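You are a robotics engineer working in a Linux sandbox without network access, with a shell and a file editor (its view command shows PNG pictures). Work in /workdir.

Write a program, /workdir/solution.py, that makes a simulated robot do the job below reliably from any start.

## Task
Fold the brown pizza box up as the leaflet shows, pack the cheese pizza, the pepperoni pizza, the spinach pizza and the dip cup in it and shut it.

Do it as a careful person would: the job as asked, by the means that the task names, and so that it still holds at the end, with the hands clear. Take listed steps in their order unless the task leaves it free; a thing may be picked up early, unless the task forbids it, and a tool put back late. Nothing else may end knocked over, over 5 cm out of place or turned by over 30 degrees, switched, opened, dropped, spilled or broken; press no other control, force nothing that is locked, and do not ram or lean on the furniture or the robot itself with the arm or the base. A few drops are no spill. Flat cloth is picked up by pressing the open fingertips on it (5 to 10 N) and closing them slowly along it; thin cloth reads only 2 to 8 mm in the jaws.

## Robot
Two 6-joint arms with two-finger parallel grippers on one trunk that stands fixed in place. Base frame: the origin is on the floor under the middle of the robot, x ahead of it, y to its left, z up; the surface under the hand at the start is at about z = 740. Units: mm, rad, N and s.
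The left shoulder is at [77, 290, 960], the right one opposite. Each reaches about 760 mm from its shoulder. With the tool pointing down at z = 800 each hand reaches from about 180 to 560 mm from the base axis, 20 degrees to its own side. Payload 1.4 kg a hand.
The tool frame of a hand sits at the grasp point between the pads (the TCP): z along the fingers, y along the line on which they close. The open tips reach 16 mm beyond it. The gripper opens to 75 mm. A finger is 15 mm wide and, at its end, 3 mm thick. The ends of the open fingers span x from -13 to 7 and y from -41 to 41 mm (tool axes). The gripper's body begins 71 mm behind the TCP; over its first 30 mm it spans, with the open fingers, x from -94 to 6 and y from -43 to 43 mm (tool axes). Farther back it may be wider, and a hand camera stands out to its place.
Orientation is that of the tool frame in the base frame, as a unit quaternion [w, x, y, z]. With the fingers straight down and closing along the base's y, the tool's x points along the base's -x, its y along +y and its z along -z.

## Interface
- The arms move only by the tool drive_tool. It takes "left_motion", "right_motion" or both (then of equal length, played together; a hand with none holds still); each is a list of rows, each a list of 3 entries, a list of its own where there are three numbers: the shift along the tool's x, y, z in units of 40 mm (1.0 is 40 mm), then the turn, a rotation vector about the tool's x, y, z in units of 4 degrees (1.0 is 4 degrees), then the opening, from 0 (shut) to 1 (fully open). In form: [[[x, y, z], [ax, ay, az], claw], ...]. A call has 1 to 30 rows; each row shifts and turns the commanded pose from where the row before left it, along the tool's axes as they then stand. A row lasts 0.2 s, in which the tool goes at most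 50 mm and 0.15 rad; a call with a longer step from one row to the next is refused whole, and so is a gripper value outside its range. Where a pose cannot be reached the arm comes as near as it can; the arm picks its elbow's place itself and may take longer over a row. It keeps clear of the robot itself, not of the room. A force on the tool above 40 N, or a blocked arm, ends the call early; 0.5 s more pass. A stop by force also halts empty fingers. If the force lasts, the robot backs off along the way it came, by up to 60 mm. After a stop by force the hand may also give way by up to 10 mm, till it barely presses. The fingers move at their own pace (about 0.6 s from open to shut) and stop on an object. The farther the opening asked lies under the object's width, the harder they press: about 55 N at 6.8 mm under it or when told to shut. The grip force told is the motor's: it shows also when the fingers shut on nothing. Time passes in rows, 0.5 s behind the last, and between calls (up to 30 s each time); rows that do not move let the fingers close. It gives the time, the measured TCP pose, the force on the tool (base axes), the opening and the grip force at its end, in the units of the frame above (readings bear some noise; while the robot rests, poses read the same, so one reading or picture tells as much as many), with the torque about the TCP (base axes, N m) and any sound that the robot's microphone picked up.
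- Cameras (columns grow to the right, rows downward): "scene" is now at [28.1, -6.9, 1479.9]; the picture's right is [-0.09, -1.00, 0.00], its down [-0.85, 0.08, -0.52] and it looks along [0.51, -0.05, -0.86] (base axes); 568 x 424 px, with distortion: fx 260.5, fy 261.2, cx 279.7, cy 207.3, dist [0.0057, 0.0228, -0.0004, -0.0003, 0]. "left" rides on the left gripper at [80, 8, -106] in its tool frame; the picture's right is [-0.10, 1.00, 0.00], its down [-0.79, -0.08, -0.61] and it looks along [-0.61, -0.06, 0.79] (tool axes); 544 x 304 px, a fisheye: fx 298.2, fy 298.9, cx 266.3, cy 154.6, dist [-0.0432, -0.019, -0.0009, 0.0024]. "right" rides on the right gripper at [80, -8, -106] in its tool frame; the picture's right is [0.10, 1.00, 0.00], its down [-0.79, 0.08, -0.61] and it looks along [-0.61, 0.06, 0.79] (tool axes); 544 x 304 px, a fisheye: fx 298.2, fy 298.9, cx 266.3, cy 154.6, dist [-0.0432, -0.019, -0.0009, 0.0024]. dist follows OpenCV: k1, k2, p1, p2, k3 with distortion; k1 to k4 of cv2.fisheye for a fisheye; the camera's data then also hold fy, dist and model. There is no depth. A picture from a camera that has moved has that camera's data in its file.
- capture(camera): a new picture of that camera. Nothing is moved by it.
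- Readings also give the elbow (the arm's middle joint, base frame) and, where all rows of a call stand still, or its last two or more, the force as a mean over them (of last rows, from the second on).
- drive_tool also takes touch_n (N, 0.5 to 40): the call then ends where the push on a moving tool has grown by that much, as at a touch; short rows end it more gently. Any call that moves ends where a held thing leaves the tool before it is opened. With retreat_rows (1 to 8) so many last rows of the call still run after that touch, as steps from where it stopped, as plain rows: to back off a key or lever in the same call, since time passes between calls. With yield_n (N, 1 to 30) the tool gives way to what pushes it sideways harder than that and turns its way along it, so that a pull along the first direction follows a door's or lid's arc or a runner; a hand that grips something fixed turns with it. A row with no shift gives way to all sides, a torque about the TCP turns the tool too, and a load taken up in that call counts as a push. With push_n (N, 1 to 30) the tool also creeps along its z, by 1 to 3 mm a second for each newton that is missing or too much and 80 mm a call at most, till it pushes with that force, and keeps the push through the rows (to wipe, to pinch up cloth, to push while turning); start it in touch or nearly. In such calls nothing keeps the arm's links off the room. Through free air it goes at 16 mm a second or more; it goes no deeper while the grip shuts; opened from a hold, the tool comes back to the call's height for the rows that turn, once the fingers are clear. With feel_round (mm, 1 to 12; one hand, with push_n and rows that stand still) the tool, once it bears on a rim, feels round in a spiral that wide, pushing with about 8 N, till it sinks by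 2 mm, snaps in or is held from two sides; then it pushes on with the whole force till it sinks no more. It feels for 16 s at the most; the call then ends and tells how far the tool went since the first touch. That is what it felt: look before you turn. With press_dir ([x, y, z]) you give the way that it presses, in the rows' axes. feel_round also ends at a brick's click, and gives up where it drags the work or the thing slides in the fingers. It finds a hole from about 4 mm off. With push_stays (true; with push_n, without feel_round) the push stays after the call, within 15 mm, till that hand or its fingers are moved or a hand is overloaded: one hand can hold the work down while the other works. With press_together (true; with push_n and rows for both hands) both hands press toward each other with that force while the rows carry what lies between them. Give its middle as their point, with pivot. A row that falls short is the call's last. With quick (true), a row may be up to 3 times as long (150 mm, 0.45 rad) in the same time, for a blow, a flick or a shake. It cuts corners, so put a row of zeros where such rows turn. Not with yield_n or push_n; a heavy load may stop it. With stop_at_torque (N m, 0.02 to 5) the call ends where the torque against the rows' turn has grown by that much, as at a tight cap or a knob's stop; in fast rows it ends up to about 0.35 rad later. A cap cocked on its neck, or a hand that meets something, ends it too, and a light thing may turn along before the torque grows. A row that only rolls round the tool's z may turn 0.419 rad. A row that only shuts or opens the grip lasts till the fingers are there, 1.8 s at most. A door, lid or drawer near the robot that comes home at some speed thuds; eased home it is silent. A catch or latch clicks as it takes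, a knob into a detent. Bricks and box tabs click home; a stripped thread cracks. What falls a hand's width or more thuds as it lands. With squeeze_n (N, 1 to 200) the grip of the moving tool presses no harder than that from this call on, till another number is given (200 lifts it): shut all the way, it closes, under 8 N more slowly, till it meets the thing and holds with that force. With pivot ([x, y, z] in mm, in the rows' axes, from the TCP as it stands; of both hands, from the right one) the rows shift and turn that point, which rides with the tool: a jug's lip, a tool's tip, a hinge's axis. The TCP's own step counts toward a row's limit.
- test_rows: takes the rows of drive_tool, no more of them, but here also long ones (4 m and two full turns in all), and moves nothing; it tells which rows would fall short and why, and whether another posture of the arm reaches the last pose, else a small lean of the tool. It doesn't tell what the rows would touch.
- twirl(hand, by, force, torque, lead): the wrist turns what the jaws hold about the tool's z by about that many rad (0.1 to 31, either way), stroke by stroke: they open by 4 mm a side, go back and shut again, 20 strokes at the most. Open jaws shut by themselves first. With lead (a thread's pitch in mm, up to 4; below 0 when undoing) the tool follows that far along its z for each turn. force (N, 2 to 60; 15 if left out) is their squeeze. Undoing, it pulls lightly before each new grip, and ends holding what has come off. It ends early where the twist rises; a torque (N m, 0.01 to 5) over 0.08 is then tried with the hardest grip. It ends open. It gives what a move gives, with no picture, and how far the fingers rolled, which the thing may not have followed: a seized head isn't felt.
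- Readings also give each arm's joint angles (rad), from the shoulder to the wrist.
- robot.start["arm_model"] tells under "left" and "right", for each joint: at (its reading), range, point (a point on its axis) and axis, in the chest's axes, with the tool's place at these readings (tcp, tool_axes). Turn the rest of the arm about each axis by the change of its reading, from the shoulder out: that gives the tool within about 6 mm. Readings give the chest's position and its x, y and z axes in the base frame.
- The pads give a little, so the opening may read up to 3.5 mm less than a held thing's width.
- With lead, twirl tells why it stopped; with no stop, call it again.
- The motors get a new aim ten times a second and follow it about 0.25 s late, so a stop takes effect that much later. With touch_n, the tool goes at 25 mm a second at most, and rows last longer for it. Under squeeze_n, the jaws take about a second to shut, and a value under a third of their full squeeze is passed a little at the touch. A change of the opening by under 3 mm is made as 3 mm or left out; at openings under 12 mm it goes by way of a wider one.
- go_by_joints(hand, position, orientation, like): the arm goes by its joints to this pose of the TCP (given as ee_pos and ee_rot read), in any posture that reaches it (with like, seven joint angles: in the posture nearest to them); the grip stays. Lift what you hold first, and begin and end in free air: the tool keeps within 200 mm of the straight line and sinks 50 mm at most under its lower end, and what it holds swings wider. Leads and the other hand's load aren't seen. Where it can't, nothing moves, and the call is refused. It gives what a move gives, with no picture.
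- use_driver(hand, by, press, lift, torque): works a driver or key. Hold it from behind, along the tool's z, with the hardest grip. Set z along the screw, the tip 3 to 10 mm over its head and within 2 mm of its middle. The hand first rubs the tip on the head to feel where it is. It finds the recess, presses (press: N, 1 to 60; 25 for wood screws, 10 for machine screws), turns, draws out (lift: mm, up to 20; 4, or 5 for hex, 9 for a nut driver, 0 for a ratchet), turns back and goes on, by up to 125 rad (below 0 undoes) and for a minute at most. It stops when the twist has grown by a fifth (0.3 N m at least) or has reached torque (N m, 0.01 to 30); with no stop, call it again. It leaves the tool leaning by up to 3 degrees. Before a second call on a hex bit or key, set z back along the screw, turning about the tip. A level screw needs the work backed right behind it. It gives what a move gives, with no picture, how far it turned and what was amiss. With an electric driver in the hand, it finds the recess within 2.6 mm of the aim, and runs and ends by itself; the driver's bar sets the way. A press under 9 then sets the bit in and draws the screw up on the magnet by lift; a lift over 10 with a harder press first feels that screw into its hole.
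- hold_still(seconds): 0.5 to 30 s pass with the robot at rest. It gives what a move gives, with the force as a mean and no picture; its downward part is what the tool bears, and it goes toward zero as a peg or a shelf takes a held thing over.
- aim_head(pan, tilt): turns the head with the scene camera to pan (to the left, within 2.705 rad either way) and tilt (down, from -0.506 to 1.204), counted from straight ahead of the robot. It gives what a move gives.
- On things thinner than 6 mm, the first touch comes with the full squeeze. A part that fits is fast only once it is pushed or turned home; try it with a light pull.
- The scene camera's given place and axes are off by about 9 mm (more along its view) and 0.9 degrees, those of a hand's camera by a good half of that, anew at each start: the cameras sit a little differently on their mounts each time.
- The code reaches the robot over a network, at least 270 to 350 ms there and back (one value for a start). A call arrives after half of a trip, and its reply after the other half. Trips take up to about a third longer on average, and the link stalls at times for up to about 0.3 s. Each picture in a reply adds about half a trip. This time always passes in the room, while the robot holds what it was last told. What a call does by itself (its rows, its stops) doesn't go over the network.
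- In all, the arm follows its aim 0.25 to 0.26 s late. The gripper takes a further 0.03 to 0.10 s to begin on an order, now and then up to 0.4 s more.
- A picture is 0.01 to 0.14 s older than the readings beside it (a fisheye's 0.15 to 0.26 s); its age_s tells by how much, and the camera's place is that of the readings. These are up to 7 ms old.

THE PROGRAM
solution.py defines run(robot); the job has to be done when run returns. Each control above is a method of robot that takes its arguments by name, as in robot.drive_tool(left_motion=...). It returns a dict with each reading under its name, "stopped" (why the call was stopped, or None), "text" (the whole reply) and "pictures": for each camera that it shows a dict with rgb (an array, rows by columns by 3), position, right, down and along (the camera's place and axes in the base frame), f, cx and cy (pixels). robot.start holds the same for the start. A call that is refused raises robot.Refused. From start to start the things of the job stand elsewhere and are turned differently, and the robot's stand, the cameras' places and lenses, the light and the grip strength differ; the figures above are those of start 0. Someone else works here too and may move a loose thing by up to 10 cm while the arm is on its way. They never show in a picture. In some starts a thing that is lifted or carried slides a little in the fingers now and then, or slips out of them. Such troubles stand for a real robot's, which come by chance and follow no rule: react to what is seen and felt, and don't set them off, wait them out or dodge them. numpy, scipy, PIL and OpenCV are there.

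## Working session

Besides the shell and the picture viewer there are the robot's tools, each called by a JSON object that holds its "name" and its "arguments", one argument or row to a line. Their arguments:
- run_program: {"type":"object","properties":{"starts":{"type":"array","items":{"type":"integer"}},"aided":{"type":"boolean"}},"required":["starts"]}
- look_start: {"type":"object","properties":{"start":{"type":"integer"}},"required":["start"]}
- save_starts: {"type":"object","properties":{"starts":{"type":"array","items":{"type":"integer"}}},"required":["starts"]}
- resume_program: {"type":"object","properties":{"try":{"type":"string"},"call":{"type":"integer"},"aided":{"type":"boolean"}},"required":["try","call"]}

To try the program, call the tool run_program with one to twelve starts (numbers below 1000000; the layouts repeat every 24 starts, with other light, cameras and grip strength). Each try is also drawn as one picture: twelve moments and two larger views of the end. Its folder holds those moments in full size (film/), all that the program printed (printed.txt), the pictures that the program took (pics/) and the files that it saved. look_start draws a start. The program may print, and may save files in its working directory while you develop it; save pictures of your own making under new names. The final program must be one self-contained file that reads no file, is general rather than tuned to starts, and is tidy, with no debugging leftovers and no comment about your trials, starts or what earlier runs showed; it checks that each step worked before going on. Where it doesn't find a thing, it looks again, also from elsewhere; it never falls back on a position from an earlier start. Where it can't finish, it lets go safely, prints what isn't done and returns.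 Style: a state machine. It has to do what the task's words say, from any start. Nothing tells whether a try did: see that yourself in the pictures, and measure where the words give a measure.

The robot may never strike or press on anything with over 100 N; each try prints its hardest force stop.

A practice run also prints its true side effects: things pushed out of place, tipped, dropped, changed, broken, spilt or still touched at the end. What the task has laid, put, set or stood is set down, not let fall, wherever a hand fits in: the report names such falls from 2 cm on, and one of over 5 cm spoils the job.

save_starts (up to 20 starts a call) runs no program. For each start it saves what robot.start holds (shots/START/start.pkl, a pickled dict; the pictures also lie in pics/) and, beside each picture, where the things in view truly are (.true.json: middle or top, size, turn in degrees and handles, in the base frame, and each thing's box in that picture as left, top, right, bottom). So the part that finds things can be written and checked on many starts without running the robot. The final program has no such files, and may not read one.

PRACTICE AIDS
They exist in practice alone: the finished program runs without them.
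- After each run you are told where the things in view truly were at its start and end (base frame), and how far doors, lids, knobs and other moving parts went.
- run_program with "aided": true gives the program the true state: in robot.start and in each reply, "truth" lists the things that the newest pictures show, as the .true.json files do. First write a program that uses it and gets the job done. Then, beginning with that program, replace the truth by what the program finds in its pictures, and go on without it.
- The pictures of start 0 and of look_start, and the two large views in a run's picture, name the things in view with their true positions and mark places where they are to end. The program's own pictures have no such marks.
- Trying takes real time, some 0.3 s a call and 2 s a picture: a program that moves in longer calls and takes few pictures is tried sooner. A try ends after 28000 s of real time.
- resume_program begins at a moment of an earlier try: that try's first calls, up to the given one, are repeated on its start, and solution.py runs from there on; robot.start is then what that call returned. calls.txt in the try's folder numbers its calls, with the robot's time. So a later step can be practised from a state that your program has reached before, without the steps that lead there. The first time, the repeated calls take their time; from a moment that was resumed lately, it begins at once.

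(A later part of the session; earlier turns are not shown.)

```bash
cd /workdir; cat src/d_wares.py; cat dev/sg.py dev/pv.py
```

```text
# ---------------------------------------------------------------- the things to be packed

CIRCLE = rot(Z, np.arange(0, 360, 7.5))[:, :, 0]


@dataclass(frozen=True)
class Thing:
    """A round thing with a disc on its top, a pizza's sauce or the cup's lid. Its colours are those of the middle, the disc's rim,
    what is next to that and what is round about, each as redness, blueness, brightness and unevenness."""
    name: str
    width: float
    height: float
    disc: float         # the disc's radius
    level: float        # its height over the foot
    contrast: tuple     # weights of redness, blueness and brightness that set it off
    colours: tuple
    leeway: float       # how badly its colours may fit

    def balls(self, middle):
        """Balls all round its side, for any leading axes of its middle."""
        return middle[..., None, :] + CIRCLE[::6] * (self.width - self.height) / 2, np.full(8, self.height / 2 + 1)


def pizza(topping, leeway, *colours):
    return Thing(topping + ' pizza', 55, 17, 20.8, 15, (1, .3, 0), (*colours, (.5, -.12, -.1, .12)), leeway)


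THINGS = (pizza('cheese', 60, (.5, -.29, .44, .09), (.81, -.34, -.1, .1), (.69, -.21, 0, .08)),
          pizza('pepperoni', 60, (.92, -.12, -.28, .19), (.92, -.19, -.24, .12), (.71, -.18, -.06, .07)),
          pizza('spinach', 30, (.34, -.3, .15, .12), (.72, -.29, -.09, .11), (.65, -.2, 0, .08)),
          Thing('dip cup', 46, 20, 23.9, 20, (0, .7, .4), ((.26, .26, .52, .01), (.3, .23, .46, .04), (.41, .11, .12, .08), (.45, -.06, -.14, .12)), 28))
WOOD = (.52, -.08, .1, .03), (.54, -.1, .02, .04), (.54, -.1, -.02, .06), (.48, -.08, -.05, .14)


def sightings(view, level=27., lenience=1., cell=2.5):
    """For each thing the places at that level, likeliest first, where a view shows its colours rather than those of bare wood,
    but not on the leaflet's paper."""
    grid = np.stack(np.meshgrid(np.arange(150, 900, cell), np.arange(-650, 650, cell), [TABLE + level], indexing='ij'), -1)[:, :, 0]
    shown, radius, rings = view.colours(grid), np.hypot(*np.mgrid[-15:16, -15:16]) * cell, []
    shown = cv2.GaussianBlur(shown, (0, 0), 2.4 / cell) if view.fisheye else shown
    for inner, outer in ((0, 12), (18, 22), (23, 27), (32, 37)):
        ring = ((radius >= inner) & (radius < outer)).astype(np.float32)
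        mean, square = (cv2.filter2D(image, -1, ring / ring.sum()) for image in (shown, shown[..., 0] ** 2))
        rings.append(np.dstack([mean, np.sqrt(abs(square - mean[..., 0] ** 2))]))
    leeway = V([.05, .12, .07, .04], [.07, .12, .09, .04], [.05, .05, .07, .03], [.2, .07, .15, .15])

    def misfit_of(colours):
        off = np.stack(rings, 2) - colours
        return (((off - off[:, :, :3].mean(2, keepdims=True) * [.3, .3, .7, 0]) / leeway) ** 2).sum((2, 3))

    misfits, wood, found, around = {thing: misfit_of(thing.colours) for thing in THINGS}, misfit_of(WOOD), {}, np.ones((25, 25))
    paper = cv2.blur(((shown[..., 1] > .1) & (shown[..., 2] > .15)).astype(np.float32), (40, 40)) > .27
    best = cv2.erode(np.min(list(misfits.values()), 0), around)
    for thing, misfit in misfits.items():
        likely = (misfit == cv2.erode(misfit, around)) & (misfit < np.minimum(best + 6, wood)) & (misfit < thing.leeway * lenience) & ~paper & view.shows(grid, 8)
        found[thing] = grid[likely][np.argsort((2 * misfit - best)[likely])]
    return found


def locate(view, thing, top):
    """The middle of a thing's foot, from a close view of its disc near that place; None if there is no such disc.
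    The disc's size and the colour round it tell whether the thing stands on a board or on the table."""
    radii, radius = np.arange(13, 32, .5), thing.disc
    for reach in (6, 4, 2.5):
        tint = cv2.GaussianBlur(view.colours(top + CIRCLE[:, None] * radii[:, None]) @ V(*thing.contrast), (5, 1), 0)
        fall = (tint[:, :-4] - tint[:, 4:]) * (abs(radii[2:-2] - radius) < reach)
        edges, weight, terms = radii[2:-2][fall.argmax(1)], np.clip(fall.max(1), 1e-3, .2), np.c_[CIRCLE[:, :2], np.ones(len(CIRCLE))]
        fit = V(0, 0, radius)
        for scale in (4, 2, 1, .7):
            trust = weight / (1 + ((terms @ fit - edges) / scale) ** 2)
            fit = np.linalg.lstsq(terms * trust[:, None], edges * trust, rcond=None)[0]
        top, radius = top + V(*fit[:2], 0), fit[2]
    share = (abs(terms @ fit - edges) < 1.2).mean()
    ray = top - view.p
    height = view.p[2] + ray[2] * thing.disc / radius - thing.level - TABLE
    say('disc', thing.name, round(share, 2), round(radius, 2), round(height, 1))
    if share < .55 or not -15 < height < 27:
        return None
    green = is_green(np.log(sample(view.rgb, view.project(top + CIRCLE * 35 - thing.level * Z)) + 12.)).mean()
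    say('disc green', green)
    ground = TABLE + BOARD * (height - BOARD / 2 > 25 * (green - .4))
    return view.on_level(top, ground + thing.level) - thing.level * Z


def drift(earlier, view, top):
    """How far aside a later view shows the thing with this top; None if it is not within a centimetre."""
    grid = top + np.dstack([*np.mgrid[-38:39, -38:39], np.zeros((77, 77))])
    before, now = (cv2.GaussianBlur(each.colours(grid).astype(np.float32), (0, 0), 1.2) for each in (earlier, view))
    match = cv2.matchTemplate(now, before[10:-10, 10:-10], cv2.TM_CCOEFF_NORMED)
    say('drift', match.max(), np.unravel_index(match.argmax(), match.shape))
    return V(*np.unravel_index(match.argmax(), match.shape), 10) - 10 if match.max() > .6 else None
exec(open('/workdir/dev/off.py').read())
import sys
def vload(f):
    d=pickle.load(open(f,'rb')); v=View(dict(rgb=d['rgb'],position=d['p'],right=d['R'][:,0],down=d['R'][:,1],along=d['R'][:,2],f=d['f'][0],fy=d['f'][1],cx=d['c'][0],cy=d['c'][1],dist=d['dist'],model='fisheye' if d['fisheye'] else 'radial')); return v,d
src=open('/workdir/src/d_wares.py').read(); i=src.index('def sightings'); j=src.index('def locate')
exec(src[i:j].replace('    return found','    return found,misfits,best,grid,rings').replace('def sightings','def sight2'))
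if __name__=='__main__':
  for n in sys.argv[2:]:
    v,d=vload(f'/workdir/runs/{sys.argv[1]}/view{int(n):04d}.pkl'); F,M,best,grid,rings=sight2(v)
    for t in THINGS:
        idx=[tuple(((p[:2]-[150,-650])/2.5).round().astype(int)) for p in F[t][:4]]
        print(n,t.name[:4],[(grid[k][:2].round().tolist(),round(float(M[t][k])),round(float(best[k]))) for k in idx])
exec(open('/workdir/dev/off.py').read())
import sys
ims=[]
for n in sys.argv[2:]:
    d=pickle.load(open(f'/workdir/runs/{sys.argv[1]}/view{int(n):04d}.pkl','rb')); im=d['rgb']
    if not d['fisheye']: im=cv2.resize(im[110:310,90:450],None,fx=1.5,fy=1.5,interpolation=cv2.INTER_CUBIC)
    im=im.copy(); cv2.putText(im,n,(5,20),0,.7,(255,255,0),2); ims.append(im)
tile(ims,2 if len(ims)<5 else 3)
```

```bash
cd /workdir; ls runs/090_start18/view05[2-9]*; python3 dev/pv.py 090_start18 524 534 590 531
```

```text
runs/090_start18/view0520.pkl
runs/090_start18/view0524.pkl
runs/090_start18/view0531.pkl
runs/090_start18/view0534.pkl
runs/090_start18/view0541.pkl
runs/090_start18/view0544.pkl
runs/090_start18/view0548.pkl
runs/090_start18/view0552.pkl
runs/090_start18/view0556.pkl
runs/090_start18/view0560.pkl
runs/090_start18/view0564.pkl
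runs/090_start18/view0568.pkl
runs/090_start18/view0572.pkl
runs/090_start18/view0576.pkl
runs/090_start18/view0580.pkl
runs/090_start18/view0587.pkl
runs/090_start18/view0590.pkl
runs/090_start18/view0593.pkl
```

View /tmp/m.png

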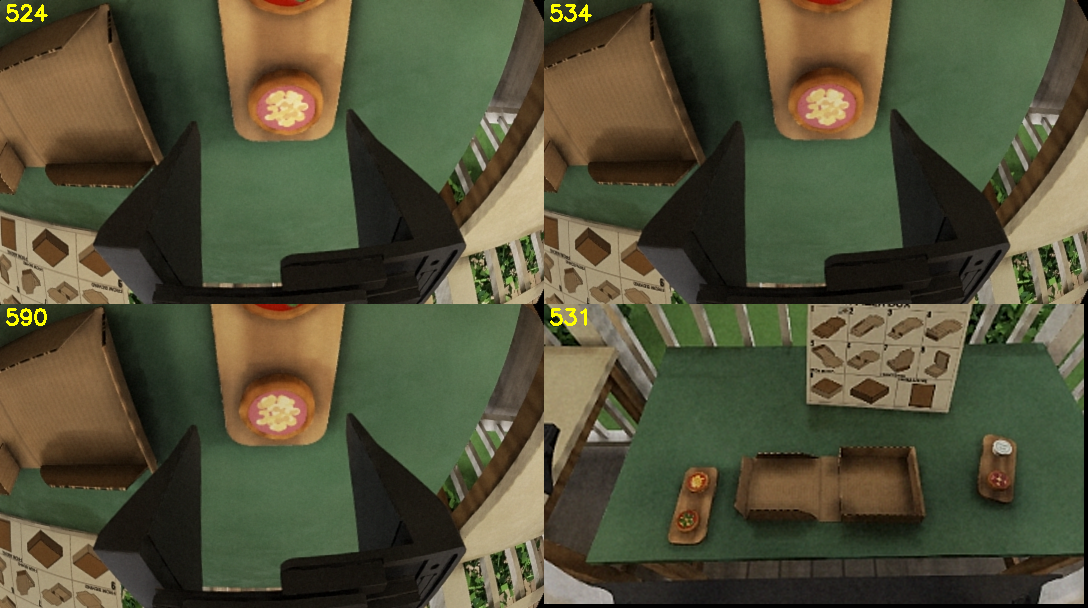

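```bash
cd /workdir; python3 dev/sg.py 090_start18 524 544 548 552 556 560 564 | grep chee; python3 dev/pv.py 090_start18 544 548 552 556 560 564; cat dev/lk.py; grep -n "def colours" -A16 src/d_vision.py
```

```text
524 chee [([408.0, 322.0], 16, 16)]
544 chee []
548 chee []
552 chee []
556 chee []
560 chee []
564 chee []
import re,sys,glob,numpy as np
for d in sorted(sum((glob.glob(f'/workdir/runs/{a}_start*') for a in sys.argv[1:]),[])):
    out=''
    for l in open(d+'/detail.txt'):
        if m:=re.search(r'transfer (.)\w+ \w+ \S+ (.)\w+ (\d+)',l): out+=f' |{m[1]}{m[2]}{m[3]}'
        m=re.search(r'seen .*?\[(.*?)\] moved (\S+) \[(.*?)\]',l)
        if m: e=np.array(m[1].split(),float)-np.array(m[3].split(),float); out+=f' {e[0]:.0f},{e[1]:.0f}'+('z' if abs(e[2])>5 else '')+(f'(m{float(m[2]):.0f})' if float(m[2])>25 else '')
        m=re.search(r'width (\S+)',l)
        if m and not out.endswith(' '): out+=f' w{float(m[1]):.0f} '
    print(d.split('_start')[1],re.sub(' +',' ',out))
79:    def colours(self, points):
80-        """Redness, blueness and brightness at these points: logarithms, counted from those of the table."""
81-        shown = np.log(sample(self.rgb, self.project(points)) + 12.) - self.table_colour
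82-        return (shown @ V([1, 0, 0], [-1, -1, 1], [0, 1, 0])).astype(np.float32)
83-
84-    def outline(self, box, wanted=True):
85-        """Of the wanted border points, those in view: their indices, where the card's colour ends, outward normals in the picture,
86-        and whether card lies behind them. A cut face in view is dark, so the colour ends short of it."""
87-        index = np.flatnonzero(wanted & self.shows(box.rim[0]))
88-        point, along, out, normal = (part[index] for part in box.rim)
89-        ray = unit(point - self.p)
90-        away = unit(np.cross(along, ray))
91-        away *= np.sign((away * out).sum(1))[:, None]
92-        face = np.sign((away * normal).sum(1)) * np.where(box.CUT[index] & ((out * ray).sum(1) < 0), -.5, 1)
93-        point = point + normal * face[:, None] * CARD / 2
94-        uv = self.project(point)
95-        across = unit(self.project(point + along) - uv)[:, ::-1] * [1, -1]
```

View /tmp/m.png

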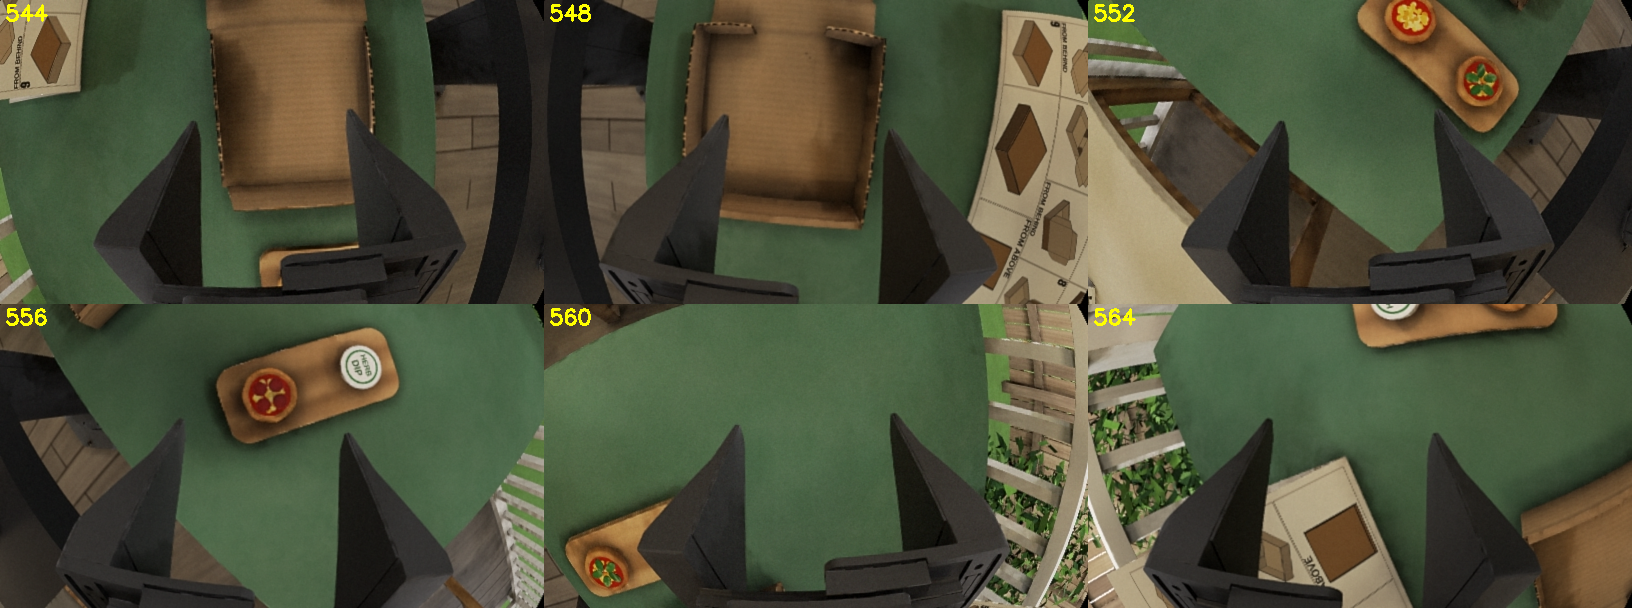

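```bash
cd /workdir; cut -c1-200 runs/090_start19/printed.txt | head -24;  awk -F'[# ]' '$2>=47 && $2<=190' runs/090_start19/detail.txt | grep "place\|==\|team\|fit scene" | cut -c1-110; cut -c1-200 runs/090_start7/printed.txt | sed -n 7,16p
```

```text
[6 calibrate] [47 shift] [67 shift] [86 shift] [105 side] [105 make_room] [105 shift] [123 side] [123 make_room] [123 shift] [144 side] make_fold: the finger has slipped off the card
got 1/0 1/0 0/0
[182 side] got 94/94 -39/-37 -38/-38
[222 side] got 94/94 -39/-39 -40/-39
[256 ear] got 96/92 94/92
[286 ear] got 97/92 93/92
[314 front] got 52/52 61/46 0/16
[351 tuck] got 90/90 75/79 95/100
[381 seat] #385 heard: click, click
[391 ear] got 84/84
[418 ear] got 88/87
[445 ear] got 88/88
[473 wing] got 103/104
[512 wing] got 87/88
[543 wing] got 106/104
[571 flap] got 64/63
[603 shift] [621 pack] [643 pack] [664 pack] [686 pack] [706 lid] got 40/41 9/7
[741 shut] got 87/88 93/94 100/86
[783 finish] The box is folded, packed and shut.
[783 None] 
#47 fit scene 0.97 [ 526.7 -142.9   18.5] err [ 1.7 -0.9  0.5]
#47 place [ 395. -162.  740.] 39 764 330.0 688.0 {'chee': [512.0, 360.0, 752.0], 'pepp': [552.0, -432.0, 752.0
#47 == shift t=105
#67 fit scene 0.96 [ 454.3 -164.     9.4] err [ 4.3 -1.   0.4]
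#67 place [ 395. -156.  740.] 36 195 334.0 692.0 {'chee': [515.0, 360.0, 752.0], 'pepp': [555.0, -430.0, 752.0
#67 == shift t=155
#86 fit scene 0.95 [ 418.6 -158.5    3.9] err [ 3.6 -0.5 -0.1]
#86 place [ 395. -156.  740.] 36 80 334.0 692.0 {'chee': [515.0, 360.0, 752.0], 'pepp': [555.0, -430.0, 752.0]
#86 == shift t=200
#105 fit scene 0.95 [ 415.5 -158.6    3.4] err [ 4.5 -1.6  0.4]
#105 place [ 395. -156.  740.] 36 75 334.0 692.0 {'chee': [515.0, 360.0, 752.0], 'pepp': [555.0, -433.0, 752.0
#105 == side t=244
#105 == make_room t=244
#105 team 5.3 right [148.  30.   0.] [-0.19, 0.48, -0.86] holder [-35.  60.   3.] [0.52, -0.17, -0.84]
#105 == shift t=244
#123 fit scene 0.94 [ 412.1 -159.     2.9] err [ 4.1 -2.  -0.1]
#123 place [ 395. -162.  740.] 39 75 334.0 692.0 {'chee': [515.0, 360.0, 752.0], 'pepp': [555.0, -432.0, 752.0
#123 == side t=292
#123 == make_room t=292
#123 team 7.9 right [148.  30.   0.] [-0.19, 0.48, -0.86] holder [-35.  40.   3.] [0.33, -0.17, -0.93]
#123 == shift t=292
#144 fit scene 0.95 [ 406.1 -160.6    1.7] err [ 6.1 -0.6  0.7]
#144 place [ 395. -156.  740.] 36 58 335.59999999999997 692.0 {'chee': [518.0, 362.0, 752.0], 'pepp': [558.0, 
#144 == side t=343
#144 team 8.1 right [148.  -0.   0.] [-0.2, 0.47, -0.86] holder [-35.  20.   3.] [0.17, -0.52, -0.84]
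#174 fit scene 0.95 [ 406.6 -158.5    1.1] err [ 7.6 -1.5  0.1]
#174 place [ 395. -162.  740.] 39 58 338.0 692.0 {'chee': [518.0, 360.0, 752.0], 'pepp': [558.0, -432.0, 752.0
#182 == side t=446
#182 team 8.2 right [148.  30.   0.] [-0.2, 0.47, -0.86] holder [-35.  60.   3.] [0.52, -0.17, -0.84]
got 87/89 87/87 95/92
[290 ear] got 82/81
[319 shift] [338 shift] [357 ear] got 92/90
[385 wing] got 104/104
[421 shift] [439 wing] got 104/103
[471 flap] got 63/64
[503 pack] [525 pack] [546 pack] [568 pack] [588 lid] got 46/42 13/18
[622 shut] got 95/88 82/93 60/86
[662 finish] The box is folded, packed and shut.
[662 None] 
```

```bash
cd /workdir; awk -F'[# ]' '$2>=67 && $2<=144' runs/090_start19/detail.txt | grep "drag\|==\| press " | cut -c1-140; cut -c1-200 runs/090_start7/printed.txt | sed -n 1,8p
```

```text
#67 == shift t=155
#73 press r aim [ 10.  -40.    2.3] off [-1.6 -0.8 -0.4] f [  0.   0. -10.] load [  0.2   0.3 -10.2] F [2.7 1.  9.6] w 0.0 
#78 press l aim [-10. 260.   3.] off [-2.6  1.  -0.5] f [  0.   0. -10.] load [ 0.4  0.1 -8.9] F [-1.4  0.6  9.5] w 0.0 
#79 drag r aim [-11.1 -38.3   2.3] off [12.5 -0.3 -0.4] f [ -4.3   0.4 -10. ] load [-9.4  0.6 -0.1] F [ 6.7 -0.4  8.8] w 0.0 
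#79 drag l aim [ -6.3 262.3   3. ] off [-0.6 -5.4 -0.9] f [ -3.5   2.4 -10. ] load [-3.5  4.4 -6.4] F [ 3.7 -4.5 11.9] w 0.0 
#80 drag r aim [-27.7 -37.9   2.3] off [12.1  1.7 -0.2] f [ -4.3   0.4 -10. ] load [-8.7 -0.1 -0.7] F [4.9 0.  7.6] w 0.0 
#80 drag l aim [ -5.3 271.7   3. ] off [ -4.3 -10.3  -1.4] f [ -3.5   2.4 -10. ] load [-2.2  6.5 -5.5] F [ 2.1 -6.2 11.1] w 0.0 
#81 drag r aim [-19.6 -41.7   2.3] off [ 3.3  3.6 -0.5] f [ -4.3   0.4 -10. ] load [-6.1 -1.2 -4.4] F [ 0.9  0.4 10. ] w 0.0 
#81 drag l aim [  1.9 273.7   3. ] off [-11.   -9.6  -1.2] f [ -3.5   2.4 -10. ] load [-0.5  6.7 -7.7] F [-3.9 -3.2  8.3] w 0.0 
#82 drag r aim [-16.2 -38.1   1.9] off [2.4 2.  0.3] f [  0.   0. -10.] load [-0.7 -0.7 -8.7] F [ 1.7 -0.2 10.7] w 0.0 
#82 drag l aim [ -9.2 264.1   1.8] off [ 0.5 -3.7  0.3] f [  0.   0. -10.] load [ 0.2  1.  -9.6] F [ 3.1 -0.7 11.8] w 0.0 
#86 == shift t=200
#92 press r aim [ 50.  -70.    2.2] off [-1.8 -3.  -0.6] f [  0.   0. -10.] load [-0.   1.  -9.1] F [ 2.9  0.4 11.8] w 0.0 
#97 press l aim [ 30.  260.    2.6] off [-2.8  4.1 -0.6] f [  0.   0. -10.] load [  0.4  -1.1 -10. ] F [-0.7  1.  11.6] w 0.0 
#98 drag r aim [ 40.5 -70.9   2.2] off [13.3 -1.7 -0.9] f [ -4.3  -0.2 -10. ] load [-8.4  0.5 -3. ] F [6.9 0.2 7.1] w 0.0 
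#98 drag l aim [ 31.8 259.6   2.6] off [-2.4  2.2 -1.2] f [ -4.3  -0.6 -10. ] load [-4.4 -0.9 -7.8] F [ 4.9 -0.7 13. ] w 0.0 
#99 drag r aim [ 23.3 -68.7   2.2] off [13.5 -3.1 -1.2] f [ -4.3  -0.2 -10. ] load [-8.6  1.1 -1.4] F [ 7.5 -0.8  8.6] w 0.0 
#99 drag l aim [ 37.1 254.6   2.6] off [-7.9  5.7 -1. ] f [ -4.3  -0.6 -10. ] load [ -3.1  -1.8 -10. ] F [ 0.   4.5 13.2] w 0.0 
#100 drag r aim [ 30.9 -66.8   2.2] off [ 7.  -4.7 -0.7] f [ -4.3  -0.2 -10. ] load [-7.2  1.5 -4.9] F [ 1.4 -2.6  8.1] w 0.0 
#100 drag l aim [ 43.6 252.8   2.6] off [-13.4   7.7  -1.5] f [ -4.3  -0.6 -10. ] load [ -1.6  -2.3 -11.3] F [-1.5  4.6 14.5] w 0.0 
#101 drag r aim [ 37.9 -71.5   1.5] off [ 2.9 -2.   0.1] f [  0.   0. -10.] load [-1.1  0.7 -8.9] F [-2.6  0.2 11.6] w 0.0 
#101 drag l aim [ 30.2 260.5   1.1] off [0.7 1.7 0.5] f [  0.   0. -10.] load [ -0.1  -0.6 -10.4] F [ 2.8 -1.7 12.8] w 0.0 
#105 == side t=244
#105 == make_room t=244
#105 == shift t=244
#110 press r aim [-10.  -10.    2.9] off [-2.  -2.  -0.5] f [  0.   0. -10.] load [-0.2  0.5 -8.8] F [-3.7 -0.2  9.1] w 0.0 
#115 press l aim [ 10.  230.    2.7] off [-1.2  3.4 -0.2] f [  0.   0. -10.] load [-0.2 -0.7 -9.9] F [ 2.6 -1.6 11.9] w 0.0 
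#116 drag r aim [-16.4  -8.9   2.9] off [11.7 -2.7 -0.7] f [ -4.2   0.7 -10. ] load [-8.   1.9 -3.1] F [ 8.  -0.9  7.7] w 0.0 
#116 drag l aim [ 10.6 230.4   2.7] off [ 1.6  1.2 -0.9] f [ -4.1   1.3 -10. ] load [-4.6  0.8 -7.6] F [ 4.7 -2.2 12.6] w 0.0 
#117 drag r aim [-32.   -5.3   2.9] off [ 9.  -3.1 -0.5] f [ -4.2   0.7 -10. ] load [-7.2  2.  -4.8] F [6.8 0.3 7.3] w 0.0 
#117 drag l aim [  5.9 226.8   2.7] off [ 5.1  3.7 -0.9] f [ -4.1   1.3 -10. ] load [-5.6 -0.4 -6.7] F [ 5.7  0.  11.6] w 0.0 
#118 drag r aim [-21.4  -6.2   2.9] off [-1.  -3.3 -0.7] f [ -4.2   0.7 -10. ] load [-4.5  1.7 -8.4] F [-0.3 -0.5 12.4] w 0.0 
#118 drag l aim [  1.7 225.8   2.7] off [ 9.1  4.4 -0.9] f [ -4.1   1.3 -10. ] load [-6.8 -0.9 -5.5] F [ 6.8  0.1 11.4] w 0.0 
#119 drag r aim [-22.4  -9.5   2.1] off [ 2.7 -0.6  0.1] f [  0.   0. -10.] load [ -0.3   0.6 -10.4] F [ 0.9  2.3 11.2] w 0.0 
#119 drag l aim [ 10.7 230.2   1.8] off [4.  1.9 0.5] f [  0.   0. -10.] load [ -1.1  -0.7 -10.8] F [-1.7  0.3  9.5] w 0.0 
#123 == side t=292
#123 == make_room t=292
#123 == shift t=292
#130 press r aim [ 50.  -10.    2.2] off [-4.2  0.1 -0.2] f [  0.   0. -10.] load [  0.6  -0.3 -10.3] F [ 1.4  0.6 10.7] w 0.0 
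#136 press l aim [ 10.  230.    2.3] off [-1.   1.3 -0.4] f [  0.   0. -10.] load [ 0.2 -0.4 -9.1] F [-0.3 -0.5 12.6] w 0.0 
#137 drag r aim [ 44.6 -12.2   2.2] off [ 7.4  2.9 -0.3] f [ -4.1  -1.4 -10. ] load [-6.7 -2.3 -5.9] F [5.3 1.9 7. ] w 0.0 
#137 drag l aim [ 10.8 228.8   2.3] off [-0.1  1.2 -0.1] f [ -2.9  -3.2 -10. ] load [-2.9 -3.7 -9.4] F [ 4.2  1.8 11.7] w 0.0 
#138 drag r aim [ 33.5 -16.5   2.2] off [ 8.8  3.4 -0.3] f [ -4.1  -1.4 -10. ] load [-6.6 -2.3 -5.5] F [5.8 1.7 7.7] w 0.0 
#138 drag l aim [ 11.4 223.7   2.3] off [-2.8  4.1 -0.1] f [ -2.9  -3.2 -10. ] load [-2.8 -4.1 -9.4] F [-0.7  6.3 13.1] w 0.0 
#139 drag r aim [ 39.5 -14.1   2.2] off [ 2.6  1.  -0.5] f [ -4.1  -1.4 -10. ] load [-5.5 -1.8 -7.1] F [ 1.8 -0.1  7.7] w 0.0 
#139 drag l aim [ 17.1 226.5   2.3] off [-7.7  2.  -0.3] f [ -2.9  -3.2 -10. ] load [ -1.4  -3.1 -10.6] F [-2.   4.  13.2] w 0.0 
#140 drag r aim [ 42.1 -13.1   1.8] off [2.7 1.5 0.3] f [  0.   0. -10.] load [-0.4 -0.3 -9.7] F [-4.2 -1.9  8.3] w 0.0 
#140 drag l aim [  9.4 228.5   2.1] off [ 0.5  1.1 -0. ] f [  0.   0. -10.] load [ 0.2 -0.7 -9.6] F [ 2.8 -1.1 12.8] w 0.0 
#144 == side t=343
[6 calibrate] [47 shift] [66 shift] [86 side] got 90/91 -27/-27 -26/-27
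[126 side] got 94/93 -37/-35 -32/-35
[159 ear] got 90/87 91/91
[189 ear] got 85/85 92/92
[220 front] got 55/52 53/55 2/2
[257 tuck] #273 heard: click, click
got 87/89 87/87 95/92
[290 ear] got 82/81
```

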